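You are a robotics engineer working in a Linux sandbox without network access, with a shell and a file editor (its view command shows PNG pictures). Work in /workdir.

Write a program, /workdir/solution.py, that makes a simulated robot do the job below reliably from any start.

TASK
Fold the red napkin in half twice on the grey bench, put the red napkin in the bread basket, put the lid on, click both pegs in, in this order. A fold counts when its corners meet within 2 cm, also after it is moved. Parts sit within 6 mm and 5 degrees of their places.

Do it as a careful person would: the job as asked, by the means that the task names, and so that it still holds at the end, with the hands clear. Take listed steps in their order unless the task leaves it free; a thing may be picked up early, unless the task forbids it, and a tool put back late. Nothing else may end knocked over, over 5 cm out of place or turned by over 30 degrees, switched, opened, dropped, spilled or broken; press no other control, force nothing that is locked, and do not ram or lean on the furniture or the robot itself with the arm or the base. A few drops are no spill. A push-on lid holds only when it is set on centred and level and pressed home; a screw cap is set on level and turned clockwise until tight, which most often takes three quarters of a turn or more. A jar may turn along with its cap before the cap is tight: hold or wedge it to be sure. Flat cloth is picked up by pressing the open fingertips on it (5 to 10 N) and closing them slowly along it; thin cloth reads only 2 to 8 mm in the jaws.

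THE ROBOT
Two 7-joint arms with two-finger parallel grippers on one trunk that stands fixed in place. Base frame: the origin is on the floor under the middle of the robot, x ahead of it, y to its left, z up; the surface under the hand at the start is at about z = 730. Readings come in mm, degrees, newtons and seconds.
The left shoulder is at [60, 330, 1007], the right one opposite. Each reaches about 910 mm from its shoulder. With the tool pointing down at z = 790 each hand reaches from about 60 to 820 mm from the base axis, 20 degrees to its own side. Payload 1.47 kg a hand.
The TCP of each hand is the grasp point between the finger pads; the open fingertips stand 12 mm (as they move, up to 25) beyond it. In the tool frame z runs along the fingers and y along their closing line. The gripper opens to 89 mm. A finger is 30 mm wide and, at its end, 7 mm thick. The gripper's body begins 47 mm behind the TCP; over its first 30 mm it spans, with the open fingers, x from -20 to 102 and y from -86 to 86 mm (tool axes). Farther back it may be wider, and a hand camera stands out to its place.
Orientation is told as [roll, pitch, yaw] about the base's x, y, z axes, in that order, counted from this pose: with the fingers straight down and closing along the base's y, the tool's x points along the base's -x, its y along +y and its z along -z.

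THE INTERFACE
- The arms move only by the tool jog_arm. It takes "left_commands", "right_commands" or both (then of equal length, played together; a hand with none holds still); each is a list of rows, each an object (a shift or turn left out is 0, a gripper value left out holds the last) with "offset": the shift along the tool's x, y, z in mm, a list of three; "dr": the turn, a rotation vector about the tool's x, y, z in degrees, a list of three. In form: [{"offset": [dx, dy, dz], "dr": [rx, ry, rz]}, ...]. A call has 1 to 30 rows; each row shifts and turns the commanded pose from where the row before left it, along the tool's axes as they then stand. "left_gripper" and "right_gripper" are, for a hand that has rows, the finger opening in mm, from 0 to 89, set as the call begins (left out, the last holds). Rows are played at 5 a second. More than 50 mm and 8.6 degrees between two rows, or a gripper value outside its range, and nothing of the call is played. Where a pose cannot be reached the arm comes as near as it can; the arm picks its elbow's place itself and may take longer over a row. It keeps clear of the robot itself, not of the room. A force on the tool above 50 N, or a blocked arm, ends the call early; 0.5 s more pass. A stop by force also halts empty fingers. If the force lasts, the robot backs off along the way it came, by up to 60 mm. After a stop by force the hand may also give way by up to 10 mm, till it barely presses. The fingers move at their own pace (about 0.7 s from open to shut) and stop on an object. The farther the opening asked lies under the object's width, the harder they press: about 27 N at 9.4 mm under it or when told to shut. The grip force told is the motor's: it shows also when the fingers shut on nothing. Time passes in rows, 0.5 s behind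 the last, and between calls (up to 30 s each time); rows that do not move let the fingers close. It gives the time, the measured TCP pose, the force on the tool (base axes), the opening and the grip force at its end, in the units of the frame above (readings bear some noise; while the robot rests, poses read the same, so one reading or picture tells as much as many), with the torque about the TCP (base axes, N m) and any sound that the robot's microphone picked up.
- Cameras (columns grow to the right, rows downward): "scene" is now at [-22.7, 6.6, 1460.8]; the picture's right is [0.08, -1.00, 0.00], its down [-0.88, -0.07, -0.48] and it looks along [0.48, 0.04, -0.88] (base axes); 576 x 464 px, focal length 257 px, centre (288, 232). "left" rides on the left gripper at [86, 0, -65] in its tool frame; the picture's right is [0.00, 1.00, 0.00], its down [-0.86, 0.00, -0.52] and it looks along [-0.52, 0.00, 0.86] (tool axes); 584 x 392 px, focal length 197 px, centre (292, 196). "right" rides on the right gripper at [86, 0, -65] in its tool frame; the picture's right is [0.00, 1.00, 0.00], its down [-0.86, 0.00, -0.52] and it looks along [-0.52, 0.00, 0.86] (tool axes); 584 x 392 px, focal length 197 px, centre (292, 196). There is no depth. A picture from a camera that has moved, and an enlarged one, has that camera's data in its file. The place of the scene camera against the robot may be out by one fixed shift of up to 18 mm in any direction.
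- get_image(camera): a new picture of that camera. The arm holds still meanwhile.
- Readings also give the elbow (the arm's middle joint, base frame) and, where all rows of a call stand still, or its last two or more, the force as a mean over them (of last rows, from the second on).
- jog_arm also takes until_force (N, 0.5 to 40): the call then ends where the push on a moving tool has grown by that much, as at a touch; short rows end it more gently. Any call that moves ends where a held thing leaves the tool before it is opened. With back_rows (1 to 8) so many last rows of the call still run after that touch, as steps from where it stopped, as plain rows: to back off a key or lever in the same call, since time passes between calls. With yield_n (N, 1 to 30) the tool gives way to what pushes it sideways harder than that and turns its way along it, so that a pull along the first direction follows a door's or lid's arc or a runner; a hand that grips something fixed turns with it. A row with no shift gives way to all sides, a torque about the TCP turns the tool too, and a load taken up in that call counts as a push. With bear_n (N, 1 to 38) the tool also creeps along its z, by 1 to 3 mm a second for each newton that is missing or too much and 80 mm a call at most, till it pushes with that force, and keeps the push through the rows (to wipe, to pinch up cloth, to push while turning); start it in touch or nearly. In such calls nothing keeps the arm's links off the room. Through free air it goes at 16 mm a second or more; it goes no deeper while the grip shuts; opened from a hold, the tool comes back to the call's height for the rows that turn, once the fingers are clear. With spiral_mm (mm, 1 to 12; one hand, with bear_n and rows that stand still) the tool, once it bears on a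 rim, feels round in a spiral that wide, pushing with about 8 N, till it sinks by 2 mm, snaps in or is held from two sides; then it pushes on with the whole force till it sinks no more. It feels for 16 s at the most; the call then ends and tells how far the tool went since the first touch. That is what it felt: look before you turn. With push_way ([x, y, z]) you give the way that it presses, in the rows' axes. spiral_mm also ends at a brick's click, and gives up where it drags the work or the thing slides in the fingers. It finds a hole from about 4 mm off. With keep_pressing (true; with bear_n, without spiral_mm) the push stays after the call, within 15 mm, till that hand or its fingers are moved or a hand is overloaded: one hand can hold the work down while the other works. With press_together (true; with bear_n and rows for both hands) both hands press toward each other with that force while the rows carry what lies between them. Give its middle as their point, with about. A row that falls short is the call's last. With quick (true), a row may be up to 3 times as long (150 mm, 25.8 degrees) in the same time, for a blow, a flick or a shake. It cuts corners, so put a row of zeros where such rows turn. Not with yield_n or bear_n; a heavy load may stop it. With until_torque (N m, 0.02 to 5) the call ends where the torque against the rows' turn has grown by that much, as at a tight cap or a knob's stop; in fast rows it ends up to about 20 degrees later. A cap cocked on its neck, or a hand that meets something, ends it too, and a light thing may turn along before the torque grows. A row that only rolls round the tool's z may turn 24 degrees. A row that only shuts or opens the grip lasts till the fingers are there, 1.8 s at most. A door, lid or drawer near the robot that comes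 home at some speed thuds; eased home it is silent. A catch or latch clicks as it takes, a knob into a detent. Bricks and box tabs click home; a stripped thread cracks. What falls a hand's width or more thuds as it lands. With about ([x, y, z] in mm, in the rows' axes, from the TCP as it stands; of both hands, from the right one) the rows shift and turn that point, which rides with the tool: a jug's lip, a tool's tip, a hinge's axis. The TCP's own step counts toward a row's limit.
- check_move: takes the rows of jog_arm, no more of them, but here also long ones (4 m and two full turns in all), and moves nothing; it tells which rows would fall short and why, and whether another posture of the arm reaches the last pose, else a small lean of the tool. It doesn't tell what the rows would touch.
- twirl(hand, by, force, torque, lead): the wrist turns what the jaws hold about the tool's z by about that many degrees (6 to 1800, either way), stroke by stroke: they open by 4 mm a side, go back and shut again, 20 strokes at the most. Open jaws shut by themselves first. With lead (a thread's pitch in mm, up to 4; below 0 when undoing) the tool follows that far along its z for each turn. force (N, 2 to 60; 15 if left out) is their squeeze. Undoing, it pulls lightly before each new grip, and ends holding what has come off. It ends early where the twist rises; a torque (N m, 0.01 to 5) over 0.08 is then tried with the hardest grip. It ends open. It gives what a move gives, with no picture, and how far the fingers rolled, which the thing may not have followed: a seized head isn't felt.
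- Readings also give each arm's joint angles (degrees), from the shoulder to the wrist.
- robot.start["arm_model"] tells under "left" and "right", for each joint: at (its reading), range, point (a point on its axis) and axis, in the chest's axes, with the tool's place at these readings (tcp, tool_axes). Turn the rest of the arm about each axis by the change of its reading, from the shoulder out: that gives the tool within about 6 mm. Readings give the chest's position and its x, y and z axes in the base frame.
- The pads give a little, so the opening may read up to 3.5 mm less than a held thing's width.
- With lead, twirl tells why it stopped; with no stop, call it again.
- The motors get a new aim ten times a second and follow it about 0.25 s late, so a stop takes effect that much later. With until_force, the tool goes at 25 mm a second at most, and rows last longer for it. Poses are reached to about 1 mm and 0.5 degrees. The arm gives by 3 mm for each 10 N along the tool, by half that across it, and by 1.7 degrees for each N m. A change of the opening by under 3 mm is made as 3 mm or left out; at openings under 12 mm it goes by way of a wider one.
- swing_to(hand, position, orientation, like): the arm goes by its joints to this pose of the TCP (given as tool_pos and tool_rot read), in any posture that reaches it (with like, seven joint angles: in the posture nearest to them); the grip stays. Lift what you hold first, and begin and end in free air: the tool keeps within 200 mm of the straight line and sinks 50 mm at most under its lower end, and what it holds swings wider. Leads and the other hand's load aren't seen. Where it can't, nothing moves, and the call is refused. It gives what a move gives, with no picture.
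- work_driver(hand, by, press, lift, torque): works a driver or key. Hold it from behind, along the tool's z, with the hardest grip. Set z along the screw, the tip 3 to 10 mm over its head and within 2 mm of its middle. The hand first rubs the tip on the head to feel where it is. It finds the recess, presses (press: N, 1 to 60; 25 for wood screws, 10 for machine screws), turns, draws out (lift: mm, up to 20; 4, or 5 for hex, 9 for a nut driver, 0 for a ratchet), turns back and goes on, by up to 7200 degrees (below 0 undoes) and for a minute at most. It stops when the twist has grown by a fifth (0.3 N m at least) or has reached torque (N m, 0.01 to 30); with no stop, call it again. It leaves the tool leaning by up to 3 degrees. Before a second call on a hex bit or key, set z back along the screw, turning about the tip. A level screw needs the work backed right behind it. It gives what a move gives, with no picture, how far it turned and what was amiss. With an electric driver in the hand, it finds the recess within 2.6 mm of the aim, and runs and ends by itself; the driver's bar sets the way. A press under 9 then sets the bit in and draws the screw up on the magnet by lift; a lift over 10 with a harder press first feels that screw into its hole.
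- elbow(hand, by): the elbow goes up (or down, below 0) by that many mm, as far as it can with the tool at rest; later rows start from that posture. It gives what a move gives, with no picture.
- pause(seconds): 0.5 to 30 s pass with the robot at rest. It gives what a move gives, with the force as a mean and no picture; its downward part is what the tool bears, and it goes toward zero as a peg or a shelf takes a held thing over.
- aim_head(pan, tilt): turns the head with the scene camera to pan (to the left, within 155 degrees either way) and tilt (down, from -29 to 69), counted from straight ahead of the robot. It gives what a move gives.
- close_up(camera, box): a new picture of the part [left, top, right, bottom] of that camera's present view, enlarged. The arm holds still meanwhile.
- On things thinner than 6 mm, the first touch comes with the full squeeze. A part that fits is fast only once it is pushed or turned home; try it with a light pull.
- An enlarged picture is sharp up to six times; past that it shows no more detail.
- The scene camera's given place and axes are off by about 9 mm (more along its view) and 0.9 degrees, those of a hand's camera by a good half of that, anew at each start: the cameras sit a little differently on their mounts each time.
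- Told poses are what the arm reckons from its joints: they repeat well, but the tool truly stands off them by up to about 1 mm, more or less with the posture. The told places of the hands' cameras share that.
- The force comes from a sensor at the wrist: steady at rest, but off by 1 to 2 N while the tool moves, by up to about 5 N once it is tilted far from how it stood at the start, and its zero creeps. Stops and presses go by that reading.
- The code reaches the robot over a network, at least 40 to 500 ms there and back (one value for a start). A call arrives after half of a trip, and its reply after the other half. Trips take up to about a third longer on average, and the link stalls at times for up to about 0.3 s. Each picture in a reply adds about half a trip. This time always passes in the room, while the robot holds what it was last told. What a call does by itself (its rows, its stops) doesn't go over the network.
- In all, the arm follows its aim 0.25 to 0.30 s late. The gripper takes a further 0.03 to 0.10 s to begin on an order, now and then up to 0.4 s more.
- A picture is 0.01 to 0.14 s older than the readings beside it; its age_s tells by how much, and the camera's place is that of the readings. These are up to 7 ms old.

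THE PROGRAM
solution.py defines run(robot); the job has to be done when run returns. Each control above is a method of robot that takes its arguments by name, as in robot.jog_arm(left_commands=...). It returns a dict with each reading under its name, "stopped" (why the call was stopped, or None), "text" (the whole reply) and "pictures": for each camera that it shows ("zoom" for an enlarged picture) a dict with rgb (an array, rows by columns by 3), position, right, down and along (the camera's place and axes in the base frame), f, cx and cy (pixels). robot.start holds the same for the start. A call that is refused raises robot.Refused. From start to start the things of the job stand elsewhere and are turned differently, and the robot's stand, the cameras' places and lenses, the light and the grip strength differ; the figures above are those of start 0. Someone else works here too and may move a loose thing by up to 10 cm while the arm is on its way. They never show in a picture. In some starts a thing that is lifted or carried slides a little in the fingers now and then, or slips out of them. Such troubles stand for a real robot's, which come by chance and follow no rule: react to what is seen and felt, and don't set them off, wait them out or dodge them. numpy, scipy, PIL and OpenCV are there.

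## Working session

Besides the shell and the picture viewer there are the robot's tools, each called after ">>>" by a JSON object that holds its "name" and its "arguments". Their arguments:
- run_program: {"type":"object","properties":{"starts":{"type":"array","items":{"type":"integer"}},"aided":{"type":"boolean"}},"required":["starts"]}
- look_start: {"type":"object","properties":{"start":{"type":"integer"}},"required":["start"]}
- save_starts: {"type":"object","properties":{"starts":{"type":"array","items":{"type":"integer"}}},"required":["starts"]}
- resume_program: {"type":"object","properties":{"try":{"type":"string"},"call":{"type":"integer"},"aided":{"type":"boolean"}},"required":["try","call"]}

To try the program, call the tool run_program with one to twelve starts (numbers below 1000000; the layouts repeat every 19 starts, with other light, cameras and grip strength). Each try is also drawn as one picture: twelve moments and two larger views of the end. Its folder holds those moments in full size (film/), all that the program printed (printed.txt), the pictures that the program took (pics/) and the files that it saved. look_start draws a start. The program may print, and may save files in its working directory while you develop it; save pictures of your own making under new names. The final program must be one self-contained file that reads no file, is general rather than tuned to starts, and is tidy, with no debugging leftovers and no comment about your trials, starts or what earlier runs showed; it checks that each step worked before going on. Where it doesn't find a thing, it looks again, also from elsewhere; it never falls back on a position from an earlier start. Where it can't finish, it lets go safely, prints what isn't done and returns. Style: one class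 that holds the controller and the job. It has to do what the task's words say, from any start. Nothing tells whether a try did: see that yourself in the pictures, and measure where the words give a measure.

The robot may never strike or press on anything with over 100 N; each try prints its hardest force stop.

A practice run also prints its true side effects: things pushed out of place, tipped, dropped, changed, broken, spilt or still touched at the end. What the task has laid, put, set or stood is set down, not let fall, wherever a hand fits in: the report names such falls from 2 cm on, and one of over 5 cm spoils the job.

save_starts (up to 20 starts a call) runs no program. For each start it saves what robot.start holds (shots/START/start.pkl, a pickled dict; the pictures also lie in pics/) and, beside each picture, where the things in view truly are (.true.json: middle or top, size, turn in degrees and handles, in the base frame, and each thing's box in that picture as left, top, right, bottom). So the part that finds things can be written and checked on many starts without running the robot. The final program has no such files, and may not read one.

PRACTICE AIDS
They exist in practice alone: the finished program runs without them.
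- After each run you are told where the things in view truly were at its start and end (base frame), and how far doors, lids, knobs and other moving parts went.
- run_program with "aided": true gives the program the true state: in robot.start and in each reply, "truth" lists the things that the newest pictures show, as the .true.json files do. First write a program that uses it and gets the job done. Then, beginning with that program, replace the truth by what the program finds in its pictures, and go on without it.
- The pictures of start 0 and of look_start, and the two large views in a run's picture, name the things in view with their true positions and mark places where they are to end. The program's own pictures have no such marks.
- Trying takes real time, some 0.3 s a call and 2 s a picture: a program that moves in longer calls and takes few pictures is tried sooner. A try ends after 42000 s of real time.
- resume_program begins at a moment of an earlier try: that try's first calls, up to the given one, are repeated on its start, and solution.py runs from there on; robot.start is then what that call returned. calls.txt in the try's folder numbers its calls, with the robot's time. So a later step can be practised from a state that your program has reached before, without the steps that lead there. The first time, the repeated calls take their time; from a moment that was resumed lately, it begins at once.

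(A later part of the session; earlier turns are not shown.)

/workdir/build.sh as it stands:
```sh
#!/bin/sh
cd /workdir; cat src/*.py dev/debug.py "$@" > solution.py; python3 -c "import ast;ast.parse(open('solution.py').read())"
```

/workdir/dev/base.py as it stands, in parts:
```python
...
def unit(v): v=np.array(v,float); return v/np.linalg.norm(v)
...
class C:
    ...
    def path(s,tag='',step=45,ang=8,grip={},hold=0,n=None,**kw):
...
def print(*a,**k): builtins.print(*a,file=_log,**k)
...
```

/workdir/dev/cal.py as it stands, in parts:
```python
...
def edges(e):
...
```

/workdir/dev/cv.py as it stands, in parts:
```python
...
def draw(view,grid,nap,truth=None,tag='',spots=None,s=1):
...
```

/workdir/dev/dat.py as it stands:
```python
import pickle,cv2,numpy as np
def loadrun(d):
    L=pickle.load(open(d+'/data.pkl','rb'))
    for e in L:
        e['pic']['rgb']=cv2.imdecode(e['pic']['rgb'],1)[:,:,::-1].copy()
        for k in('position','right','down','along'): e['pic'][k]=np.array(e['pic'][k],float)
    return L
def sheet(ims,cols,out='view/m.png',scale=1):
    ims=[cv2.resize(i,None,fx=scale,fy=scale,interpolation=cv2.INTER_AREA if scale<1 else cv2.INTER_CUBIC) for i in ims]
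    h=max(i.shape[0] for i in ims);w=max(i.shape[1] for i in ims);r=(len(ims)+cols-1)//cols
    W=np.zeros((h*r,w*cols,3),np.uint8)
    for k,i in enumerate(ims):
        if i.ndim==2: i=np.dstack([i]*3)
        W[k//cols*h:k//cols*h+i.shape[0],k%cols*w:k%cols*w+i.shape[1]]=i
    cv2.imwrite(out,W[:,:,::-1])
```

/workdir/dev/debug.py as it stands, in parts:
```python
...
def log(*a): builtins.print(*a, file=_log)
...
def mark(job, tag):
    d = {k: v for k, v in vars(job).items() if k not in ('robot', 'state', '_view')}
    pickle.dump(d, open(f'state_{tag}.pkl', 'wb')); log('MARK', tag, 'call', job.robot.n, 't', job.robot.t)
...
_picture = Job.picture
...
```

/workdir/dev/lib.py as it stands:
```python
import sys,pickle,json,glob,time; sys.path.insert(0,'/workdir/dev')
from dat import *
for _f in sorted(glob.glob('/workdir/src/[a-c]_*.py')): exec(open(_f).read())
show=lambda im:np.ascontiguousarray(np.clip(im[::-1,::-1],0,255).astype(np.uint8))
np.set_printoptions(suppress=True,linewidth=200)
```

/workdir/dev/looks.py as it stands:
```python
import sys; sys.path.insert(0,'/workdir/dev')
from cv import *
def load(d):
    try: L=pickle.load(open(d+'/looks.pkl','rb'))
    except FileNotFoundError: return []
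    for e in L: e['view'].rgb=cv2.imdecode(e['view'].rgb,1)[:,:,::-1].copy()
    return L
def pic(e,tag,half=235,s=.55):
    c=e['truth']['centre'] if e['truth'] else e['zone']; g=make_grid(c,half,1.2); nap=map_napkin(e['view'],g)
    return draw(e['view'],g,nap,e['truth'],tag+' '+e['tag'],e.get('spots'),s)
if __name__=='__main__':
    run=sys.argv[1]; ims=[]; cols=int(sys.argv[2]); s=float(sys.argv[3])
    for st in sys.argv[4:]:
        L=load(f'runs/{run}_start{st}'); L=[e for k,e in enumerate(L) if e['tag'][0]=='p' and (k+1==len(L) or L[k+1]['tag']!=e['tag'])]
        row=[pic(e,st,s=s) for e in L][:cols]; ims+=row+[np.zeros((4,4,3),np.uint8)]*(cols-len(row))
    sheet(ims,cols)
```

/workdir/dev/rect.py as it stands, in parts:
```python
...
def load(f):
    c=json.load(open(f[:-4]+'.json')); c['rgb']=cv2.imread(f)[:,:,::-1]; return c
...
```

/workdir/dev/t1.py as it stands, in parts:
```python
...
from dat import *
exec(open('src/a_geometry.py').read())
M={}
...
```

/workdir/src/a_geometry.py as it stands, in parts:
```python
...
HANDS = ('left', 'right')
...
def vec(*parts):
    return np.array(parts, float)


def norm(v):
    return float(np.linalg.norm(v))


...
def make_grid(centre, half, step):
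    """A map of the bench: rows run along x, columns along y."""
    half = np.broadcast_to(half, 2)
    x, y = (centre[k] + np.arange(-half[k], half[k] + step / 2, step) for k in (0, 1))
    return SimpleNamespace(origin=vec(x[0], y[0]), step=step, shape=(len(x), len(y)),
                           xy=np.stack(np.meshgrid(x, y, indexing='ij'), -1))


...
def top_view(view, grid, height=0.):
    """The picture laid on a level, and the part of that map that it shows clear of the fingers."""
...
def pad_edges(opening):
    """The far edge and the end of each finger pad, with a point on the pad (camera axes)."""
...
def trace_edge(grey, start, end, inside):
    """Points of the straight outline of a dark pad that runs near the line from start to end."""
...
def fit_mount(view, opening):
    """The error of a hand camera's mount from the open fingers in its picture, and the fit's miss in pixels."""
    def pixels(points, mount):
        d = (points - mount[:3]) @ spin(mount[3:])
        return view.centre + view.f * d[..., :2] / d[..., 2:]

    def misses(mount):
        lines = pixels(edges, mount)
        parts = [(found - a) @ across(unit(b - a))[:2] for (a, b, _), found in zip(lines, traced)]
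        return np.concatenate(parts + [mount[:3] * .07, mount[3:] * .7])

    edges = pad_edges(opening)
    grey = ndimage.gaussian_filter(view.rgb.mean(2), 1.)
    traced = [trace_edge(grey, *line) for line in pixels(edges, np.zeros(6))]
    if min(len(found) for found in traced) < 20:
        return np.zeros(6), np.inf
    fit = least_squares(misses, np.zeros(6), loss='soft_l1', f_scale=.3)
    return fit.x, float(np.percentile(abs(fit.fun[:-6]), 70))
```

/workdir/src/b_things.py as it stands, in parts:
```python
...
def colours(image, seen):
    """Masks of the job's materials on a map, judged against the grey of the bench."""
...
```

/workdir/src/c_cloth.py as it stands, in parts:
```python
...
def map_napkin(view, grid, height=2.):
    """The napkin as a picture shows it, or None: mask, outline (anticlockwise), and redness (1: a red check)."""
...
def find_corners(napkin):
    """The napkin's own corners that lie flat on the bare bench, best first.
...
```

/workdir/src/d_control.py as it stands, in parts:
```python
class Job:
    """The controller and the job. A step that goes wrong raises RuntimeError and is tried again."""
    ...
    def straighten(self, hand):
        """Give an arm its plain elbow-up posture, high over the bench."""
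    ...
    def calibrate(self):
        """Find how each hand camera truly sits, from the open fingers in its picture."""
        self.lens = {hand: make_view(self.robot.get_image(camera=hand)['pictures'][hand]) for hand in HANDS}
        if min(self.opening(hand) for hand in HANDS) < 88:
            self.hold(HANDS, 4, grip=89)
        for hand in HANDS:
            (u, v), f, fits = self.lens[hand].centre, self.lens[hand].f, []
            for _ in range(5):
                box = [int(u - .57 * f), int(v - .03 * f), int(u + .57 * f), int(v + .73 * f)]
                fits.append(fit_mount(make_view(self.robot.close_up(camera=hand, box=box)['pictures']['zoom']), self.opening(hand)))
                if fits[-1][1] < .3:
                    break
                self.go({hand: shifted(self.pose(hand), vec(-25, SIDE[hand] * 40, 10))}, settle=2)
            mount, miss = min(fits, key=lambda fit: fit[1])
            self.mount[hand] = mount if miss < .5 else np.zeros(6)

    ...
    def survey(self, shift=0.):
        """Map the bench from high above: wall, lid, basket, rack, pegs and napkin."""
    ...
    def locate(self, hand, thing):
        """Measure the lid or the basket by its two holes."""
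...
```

View /workdir/view/m.png

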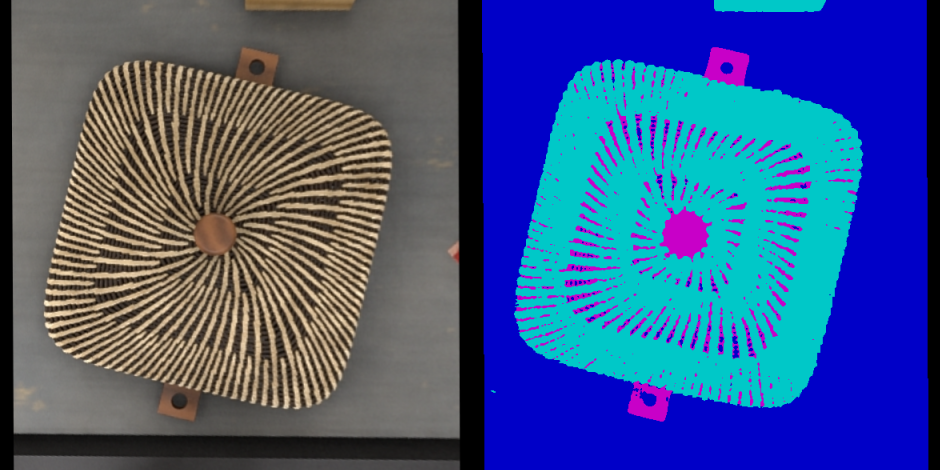

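```bash
cd /workdir; python3 - <<'E'
import json,glob
for s in range(19):
    T=sum((json.load(open(f))['things'] for f in sorted(glob.glob(f'shots/{s}/pics/*.true.json'))),[])
    print(s,{t['name'][:12]:t['size'] for t in T if 'centre' in t and 'size' in t and 'basket' in t['name']}, end='; ')
E
echo; grep "calibrate" runs/046_start33/log.txt | cut -c1-100; cat > dev/k3.py <<'E'
_fit = fit_mount
_all = []
def fit_mount(view, opening):
    r = _fit(view, opening); log('RES fit', r[0].round(2), round(r[1], 2)); _all.append((view, opening, r)); pickle.dump(_all, open('v.pkl', 'wb')); return r
def main(job):
    job.calibrate()
E
./build.sh dev/k3.py
```

```text
0 {'bread basket': [244.0, 314.0, 54.0], 'woven basket': [257.0, 318.0, 54.0]}; 1 {'bread basket': [244.0, 314.0, 54.0], 'woven basket': [257.0, 318.0, 54.0]}; 2 {'bread basket': [244.0, 314.0, 54.0], 'woven basket': [257.0, 318.0, 54.0]}; 3 {'bread basket': [244.0, 314.0, 54.0], 'woven basket': [257.0, 318.0, 54.0]}; 4 {'bread basket': [244.0, 314.0, 54.0], 'woven basket': [257.0, 318.0, 54.0]}; 5 {'bread basket': [244.0, 314.0, 54.0], 'woven basket': [257.0, 318.0, 54.0]}; 6 {'bread basket': [244.0, 314.0, 54.0], 'woven basket': [257.0, 318.0, 54.0]}; 7 {'bread basket': [244.0, 314.0, 54.0], 'woven basket': [257.0, 318.0, 54.0]}; 8 {'bread basket': [244.0, 314.0, 54.0], 'woven basket': [257.0, 318.0, 54.0]}; 9 {'bread basket': [244.0, 314.0, 54.0], 'woven basket': [257.0, 318.0, 54.0]}; 10 {'bread basket': [244.0, 314.0, 54.0], 'woven basket': [257.0, 318.0, 54.0]}; 11 {'bread basket': [244.0, 314.0, 54.0], 'woven basket': [257.0, 318.0, 54.0]}; 12 {'bread basket': [244.0, 314.0, 54.0], 'woven basket': [257.0, 318.0, 54.0]}; 13 {'bread basket': [244.0, 314.0, 54.0], 'woven basket': [257.0, 318.0, 54.0]}; 14 {'bread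 basket': [244.0, 314.0, 54.0], 'woven basket': [257.0, 318.0, 54.0]}; 15 {'bread basket': [244.0, 314.0, 54.0], 'woven basket': [257.0, 318.0, 54.0]}; 16 {'bread basket': [244.0, 314.0, 54.0], 'woven basket': [257.0, 318.0, 54.0]}; 17 {'bread basket': [244.0, 314.0, 54.0], 'woven basket': [257.0, 318.0, 54.0]}; 18 {'bread basket': [244.0, 314.0, 54.0], 'woven basket': [257.0, 318.0, 54.0]}; 
#1 0.0 r1.3 calibrate get_ camera=left
#2 0.0 r1.8 calibrate get_ camera=right
#3 0.0 r1.7 calibrate clos camera=left box=[179, 190, 404, 339]
#4 3.2 r3.2 calibrate jog_ left=4
#5 3.2 r1.1 calibrate clos camera=left box=[179, 190, 404, 339]
#6 5.4 r3.6 calibrate jog_ left=4
#7 5.4 r1.7 calibrate clos camera=left box=[179, 190, 404, 339]
#8 7.7 r3.8 calibrate jog_ left=4
#9 7.7 r1.4 calibrate clos camera=left box=[179, 190, 404, 339]
#10 9.9 r3.2 calibrate jog_ left=4
#11 9.9 r1.3 calibrate clos camera=left box=[179, 190, 404, 339]
#12 12.2 r3.4 calibrate jog_ left=4
#13 12.2 r1.7 calibrate clos camera=right box=[179, 190, 404, 339]
```

>>> {"name": "run_program", "arguments": {"starts": [33], "aided": true}}

```text
start 33: the program ran to its end; ended at 13 s after 13 calls; force stops 0; side effects: none; picture: runs/047_start33/film.png
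truly, at the start (base frame, mm): red napkin middle [426.0, -62.0, 750.0], its own corners [[520.0, -15.0, 731.0], [451.0, -118.0, 731.0], [446.0, -189.0, 735.0], [336.0, 57.0, 731.0]], 30% lying open; grey bench top [475.0, -60.0, 730.0], turned -90.0 degrees; bread basket top [364.0, -414.0, 734.0], turned 17.0 degrees; bread basket middle [364.0, -414.0, 757.0], turned 17.0 degrees; woven basket lid middle [349.0, 252.0, 757.0], turned -103.0 degrees; red lid peg middle [543.0, -142.0, 740.0], turned 35.0 degrees; red lid peg middle [614.0, 323.0, 740.0], turned 94.0 degrees
truly, at the end (base frame, mm): red napkin middle [426.0, -62.0, 750.0], its own corners [[520.0, -15.0, 731.0], [451.0, -118.0, 731.0], [446.0, -189.0, 735.0], [336.0, 57.0, 731.0]], 30% lying open; grey bench top [475.0, -60.0, 730.0], turned -90.0 degrees; bread basket top [364.0, -414.0, 734.0], turned 17.0 degrees; bread basket middle [364.0, -414.0, 757.0], turned 17.0 degrees; woven basket lid middle [349.0, 252.0, 757.0], turned -103.0 degrees; red lid peg middle [543.0, -142.0, 740.0], turned 35.0 degrees; red lid peg middle [614.0, 323.0, 740.0], turned 94.0 degrees
```

```bash
cd /workdir; grep RES runs/047_start33/log.txt; cat > dev/t11.py <<'E'
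import sys; sys.path.insert(0,'/workdir/dev')
from lib import *
ims=[]
for view,op,r in pickle.load(open(sys.argv[1],'rb')):
    im=view.rgb.copy(); edges=pad_edges(op); grey=ndimage.gaussian_filter(view.rgb.mean(2),1.)
    px=view.centre+view.f*edges[...,:2]/edges[...,2:]
    for line in px:
        cv2.line(im,tuple(int(v) for v in line[0]),tuple(int(v) for v in line[1]),(0,0,255),1)
        for p in trace_edge(grey,*line): cv2.circle(im,(int(p[0]),int(p[1])),1,(255,255,0),-1)
    ims.append(im)
sheet(ims,2,scale=.9)
E
python3 dev/t11.py runs/047_start33/v.pkl
```

```text
RES fit [0. 0. 0. 0. 0. 0.] inf
RES fit [0. 0. 0. 0. 0. 0.] inf
RES fit [0. 0. 0. 0. 0. 0.] inf
RES fit [0. 0. 0. 0. 0. 0.] inf
RES fit [0. 0. 0. 0. 0. 0.] inf
RES fit [-5.2  2.6 -0.1  0.4  0.  -0.3] 0.16
```

View /workdir/view/m.png

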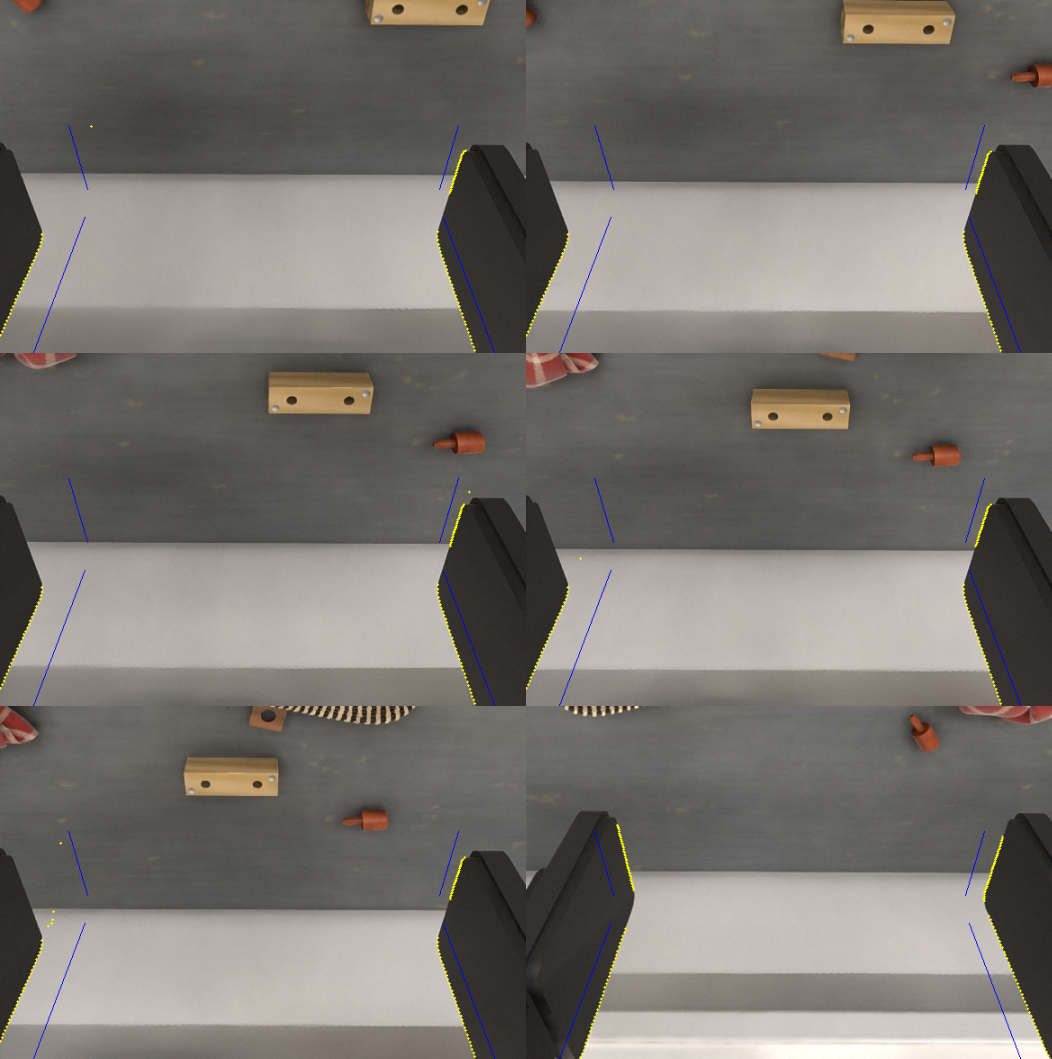

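```bash
cd /workdir; python3 - <<'E'
p='src/a_geometry.py'; s=open(p).read()
a=s.index("    traced = [trace_edge(grey, *line) for line in pixels(edges, np.zeros(6))]")
s=s[:a]+'''    mount = np.zeros(6)
    for _ in range(3):
        traced = [trace_edge(grey, *line) for line in pixels(edges, mount)]
        traced = [found if len(found) >= 20 else found[:0] for found in traced]
        mount = least_squares(misses, mount, loss='soft_l1', f_scale=.3).x
    return mount, float(np.percentile(abs(misses(mount)[:-6]), 70)) if all(map(len, traced)) else np.inf
'''
open(p,'w').write(s)
p='src/d_control.py'; s=open(p).read()
s=s.replace("box = [int(u - .57 * f), int(v - .03 * f), int(u + .57 * f), int(v + .73 * f)]","box = [int(u - .68 * f), int(v - .08 * f), int(u + .68 * f), int(v + .83 * f)]")
open(p,'w').write(s)
E
python3 - <<'E'
import sys; sys.path.insert(0,'/workdir/dev')
from lib import *
for view,op,r in pickle.load(open('runs/047_start33/v.pkl','rb')): m,e=fit_mount(view,op); print(m.round(2),round(e,2))
for s in (22,30,32,34,35,36,37):
    j=pickle.load(open(f'runs/043_start{s}/state_n0.pkl','rb')); print(s,j['rack'],j['mount']['left'].round(1),j['mount']['right'].round(1))
E
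cat > dev/k3.py <<'E'
_fit = fit_mount
def fit_mount(view, opening):
    r = _fit(view, opening); log('RES fit', r[0].round(2), round(r[1], 2)); return r
_all = []
def _p(job, *a, **k):
    v = _picture(job, *a, **k); _all.append(v); pickle.dump(_all, open('v.pkl', 'wb')); return v
Job.picture = _p
def main(job):
    job.calibrate()
    for h in HANDS: job.straighten(h)
    job.survey(); log('RES', job.rack, job.wall, len(job.pegs)); job.locate('right', job.basket); job.locate('left', job.lid)
    log('RES', norm(job.basket.holes[0] - job.basket.holes[1]), norm(job.lid.holes[0] - job.lid.holes[1])); mark(job, 'a')
E
./build.sh dev/k3.py
```

```text
[ 5.39 -0.8  13.63  0.8  -0.15 -0.61] inf
[ 5.1  -1.   13.42  0.82 -0.01 -0.54] inf
[ 4.95 -1.12 13.31  0.83  0.06 -0.49] inf
[ 5.09 -1.02 13.41  0.82 -0.   -0.52] inf
[ 4.92 -1.25 13.31  0.78  0.07 -0.47] inf
[-5.32  2.47  0.04  0.3   0.08 -0.31] 0.13
22 namespace(centre=array([553., 232., 730.]), yaw=90.0) [-0.6 -1.3 13.8 -0.1 -0.1 -0.6] [-0.8 -0.5  4.2  0.   0.2  0.3]
30 namespace(centre=array([698., 231., 730.]), yaw=90.0) [ 0.5 -3.4  5.6 -0.1 -0.5 -0.3] [-3.9  0.7  0.2  0.3 -0.  -0.6]
32 namespace(centre=array([552., 280., 730.]), yaw=90.0) [ 0.5 -1.5  7.7  0.2 -0.5 -0.3] [-0.4 -5.6 -0.4  0.   0.5 -0.6]
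34 None [ 1.3 -2.4  6.7 -0.7  0.3 -0.3] [-4.6 -3.7 -2.4  0.2 -0.2  0. ]
35 namespace(centre=array([651., 233., 730.]), yaw=90.0) [ 0.7 -0.1 -2.3 -0.2  0.1 -0.1] [ 1.1  3.1 -0.4  0.3 -0.2  0.2]
36 namespace(centre=array([554., 282., 730.]), yaw=90.0) [ 6.3 -1.4 -0.7  0.1  0.  -0.1] [ 1.7  2.9  0.5  0.6 -0.5  0.9]
37 namespace(centre=array([651., 236., 730.]), yaw=90.0) [-6.  -2.  -1.3 -0.4 -0.   0. ] [-1.1 -2.4 12.7 -0.1 -0.   0.6]
```

>>> {"name": "run_program", "arguments": {"starts": [33,34,53,46], "aided": true}}

```text
start 33: the program ran to its end; ended at 31 s after 17 calls; force stops 0; side effects: none; picture: runs/048_start33/film.png
truly, at the start (base frame, mm): red napkin middle [426.0, -62.0, 750.0], its own corners [[520.0, -15.0, 731.0], [451.0, -118.0, 731.0], [446.0, -189.0, 735.0], [336.0, 57.0, 731.0]], 30% lying open; grey bench top [475.0, -60.0, 730.0], turned -90.0 degrees; bread basket top [364.0, -414.0, 734.0], turned 17.0 degrees; bread basket middle [364.0, -414.0, 757.0], turned 17.0 degrees; woven basket lid middle [349.0, 252.0, 757.0], turned -103.0 degrees; red lid peg middle [543.0, -142.0, 740.0], turned 35.0 degrees; red lid peg middle [614.0, 323.0, 740.0], turned 94.0 degrees
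truly, at the end (base frame, mm): red napkin middle [426.0, -62.0, 750.0], its own corners [[520.0, -15.0, 731.0], [451.0, -118.0, 731.0], [446.0, -189.0, 735.0], [336.0, 57.0, 731.0]], 30% lying open; bread basket top [364.0, -414.0, 734.0], turned 17.0 degrees; bread basket middle [364.0, -414.0, 757.0], turned 17.0 degrees; woven basket lid middle [349.0, 252.0, 757.0], turned -103.0 degrees; red lid peg middle [543.0, -142.0, 740.0], turned 35.0 degrees; red lid peg middle [614.0, 323.0, 740.0], turned 94.0 degrees

start 34: the program ran to its end; ended at 31 s after 17 calls; force stops 0; side effects: none; picture: runs/048_start34/film.png
truly, at the start (base frame, mm): red napkin middle [594.0, -50.0, 749.0], its own corners [[688.0, 17.0, 731.0], [627.0, -85.0, 731.0], [610.0, -103.0, 753.0], [505.0, 56.0, 731.0]], 29% lying open; grey bench top [575.0, -10.0, 730.0], turned -90.0 degrees; bread basket top [623.0, -369.0, 734.0], turned 26.0 degrees; bread basket middle [623.0, -369.0, 757.0], turned 26.0 degrees; woven basket lid middle [492.0, 342.0, 757.0], turned 106.0 degrees; red lid peg middle [666.0, 81.0, 740.0], turned -154.0 degrees; red lid peg middle [772.0, 119.0, 740.0], turned 12.0 degrees
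truly, at the end (base frame, mm): red napkin middle [594.0, -50.0, 749.0], its own corners [[688.0, 17.0, 731.0], [627.0, -85.0, 731.0], [610.0, -103.0, 753.0], [505.0, 56.0, 731.0]], 29% lying open; grey bench top [575.0, -10.0, 730.0], turned -90.0 degrees; bread basket top [623.0, -369.0, 734.0], turned 26.0 degrees; bread basket middle [623.0, -369.0, 757.0], turned 26.0 degrees; woven basket lid middle [492.0, 342.0, 757.0], turned 106.0 degrees; red lid peg middle [666.0, 81.0, 740.0], turned -154.0 degrees; red lid peg middle [772.0, 119.0, 740.0], turned 12.0 degrees; second right window handle middle [929.0, -335.0, 1347.0], turned to 0.0 degrees (shut 0.0, open 90.0)
truly, parts that move: second right window handle turns from 0 (shut) to 90 (open) degrees: 0 at the start, 0 to 0 on the way, 0 at the end

start 53: the program ran to its end; ended at 31 s after 17 calls; force stops 0; side effects: none; picture: runs/048_start53/film.png
truly, at the start (base frame, mm): red napkin middle [594.0, -50.0, 749.0], its own corners [[688.0, 17.0, 731.0], [627.0, -85.0, 731.0], [610.0, -103.0, 753.0], [505.0, 56.0, 731.0]], 29% lying open; grey bench top [575.0, -10.0, 730.0], turned -90.0 degrees; bread basket top [623.0, -369.0, 734.0], turned 26.0 degrees; bread basket middle [623.0, -369.0, 757.0], turned 26.0 degrees; woven basket lid middle [492.0, 342.0, 757.0], turned 106.0 degrees; red lid peg middle [666.0, 81.0, 740.0], turned -154.0 degrees; red lid peg middle [772.0, 119.0, 740.0], turned 12.0 degrees
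truly, at the end (base frame, mm): red napkin middle [594.0, -50.0, 749.0], its own corners [[688.0, 17.0, 731.0], [627.0, -85.0, 731.0], [610.0, -103.0, 753.0], [505.0, 56.0, 731.0]], 29% lying open; grey bench top [575.0, -10.0, 730.0], turned -90.0 degrees; bread basket top [623.0, -369.0, 734.0], turned 26.0 degrees; bread basket middle [623.0, -369.0, 757.0], turned 26.0 degrees; woven basket lid middle [492.0, 342.0, 757.0], turned 106.0 degrees; red lid peg middle [666.0, 81.0, 740.0], turned -154.0 degrees; red lid peg middle [772.0, 119.0, 740.0], turned 12.0 degrees; second right window handle middle [929.0, -335.0, 1347.0], turned to 0.0 degrees (shut 0.0, open 90.0)
truly, parts that move: second right window handle turns from 0 (shut) to 90 (open) degrees: 0 at the start, 0 to 0 on the way, 0 at the end

start 46: the program ran to its end; ended at 31 s after 17 calls; force stops 0; side effects: none; picture: runs/048_start46/film.png
truly, at the start (base frame, mm): red napkin middle [694.0, -37.0, 753.0], its own corners [[778.0, 8.0, 731.0], [728.0, -110.0, 731.0], [712.0, -175.0, 731.0], [622.0, 50.0, 731.0]], 30% lying open; bread basket top [651.0, -429.0, 734.0], turned -115.0 degrees; bread basket middle [651.0, -429.0, 757.0], turned -115.0 degrees; woven basket lid middle [683.0, 369.0, 757.0], turned 31.0 degrees; red lid peg middle [723.0, 25.0, 740.0], turned -171.0 degrees; red lid peg middle [647.0, 99.0, 740.0], turned 36.0 degrees
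truly, at the end (base frame, mm): red napkin middle [694.0, -37.0, 753.0], its own corners [[778.0, 8.0, 731.0], [728.0, -110.0, 731.0], [712.0, -175.0, 731.0], [622.0, 50.0, 731.0]], 30% lying open; grey bench top [725.0, -60.0, 730.0], turned -90.0 degrees; bread basket top [651.0, -429.0, 734.0], turned -115.0 degrees; bread basket middle [651.0, -429.0, 757.0], turned -115.0 degrees; woven basket lid middle [683.0, 369.0, 757.0], turned 31.0 degrees; red lid peg middle [723.0, 25.0, 740.0], turned -171.0 degrees; red lid peg middle [647.0, 99.0, 740.0], turned 36.0 degrees
```

```bash
cd /workdir; grep RES runs/048*/log.txt | cut -c6-140; python3 - <<'E'
import sys; sys.path.insert(0,'/workdir/dev')
from lib import *
ims=[]
for s in (34,53):
    V=pickle.load(open(f'runs/048_start{s}/v.pkl','rb'))
    g=make_grid((620,280),(130,150),2.)
    for v in (V[0],V[2]):
        im,seen=top_view(v,g,25); c=colours(im,seen)
        ims+=[show(im),show(np.dstack([c.wood,c.straw&(c.strength>.08),seen])*200)]
sheet(ims,4,scale=1.8)
E
```

```text
048_start33/log.txt:RES fit [ 4.5 -1.8 13.2  0.7  0.3 -0.3] 0.12
048_start33/log.txt:RES fit [-5.4  2.6  0.1  0.3  0.1 -0.3] 0.14
048_start33/log.txt:RES namespace(centre=array([555., 186., 730.]), yaw=90.0) 775.0 2
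048_start33/log.txt:RES 289.8779831602023 290.3736773085892
048_start34/log.txt:RES fit [ 1.6 -1.9  6.5 -0.4  0.1 -0.2] 0.17
048_start34/log.txt:RES fit [-5.4 -2.7 -2.8  0.7  0.1 -0.1] 0.26
048_start34/log.txt:RES None 871.0 2
048_start34/log.txt:RES 290.01559285322224 289.7015381731468
048_start46/log.txt:RES fit [ 4.7  0.2  4.3 -0.2  0.3  0.1] 0.14
048_start46/log.txt:RES fit [-3.2  0.8 -0.2 -0.1 -0.4 -0. ] 0.3
048_start46/log.txt:RES namespace(centre=array([795., 184., 730.]), yaw=90.0) 1021.0 2
048_start46/log.txt:RES 289.96979134463976 290.21448624192203
048_start53/log.txt:RES fit [-2.3  0.4  8.6  0.3 -0.2 -0.6] 0.15
048_start53/log.txt:RES fit [ 3.4  0.7 18.4  0.2 -0.3 -0.4] 0.23
048_start53/log.txt:RES None 875.0 2
048_start53/log.txt:RES 289.0791471970917 290.15603504911576
```

View /workdir/view/m.png

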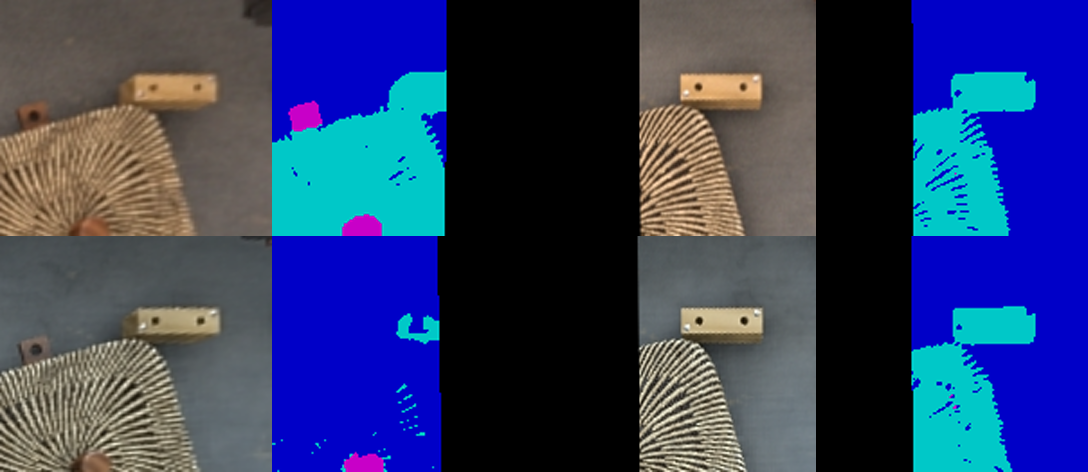

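```bash
cd /workdir; cat > dev/t12.py <<'E'
import sys; sys.path.insert(0,'/workdir/dev')
from looks import *
ims=[]
for d,tag in [a.split(':') for a in sys.argv[1:]]:
    e=[e for e in load('runs/'+d) if e['tag']==tag][-1]; nap=map_napkin(e['view'],make_grid(e['truth']['centre'],250,1.2))
    for k,c in enumerate(e['truth']['own_corners']):
        g=make_grid(vec(*c)+30*unit(vec(*e['truth']['centre'])-vec(*c)),55,.5); ims.append(draw(e['view'],g,None,e['truth'],f'{tag} z{c[2]-730:.0f} '+' '.join(f'{q.fit:.2f} d{norm(q.tip[:2]-vec(*c[:2])):.0f}' for q in find_corners(nap) if norm(q.tip-vec(*c))<40),None,1.9))
sheet(ims,8)
E
python3 dev/t12.py 043_start30:p4s 043_start22:p6s 043_start30:p5s 043_start35:p6s 045_start30:p1s 044_start30:p1s
```

```text
(no output)
```

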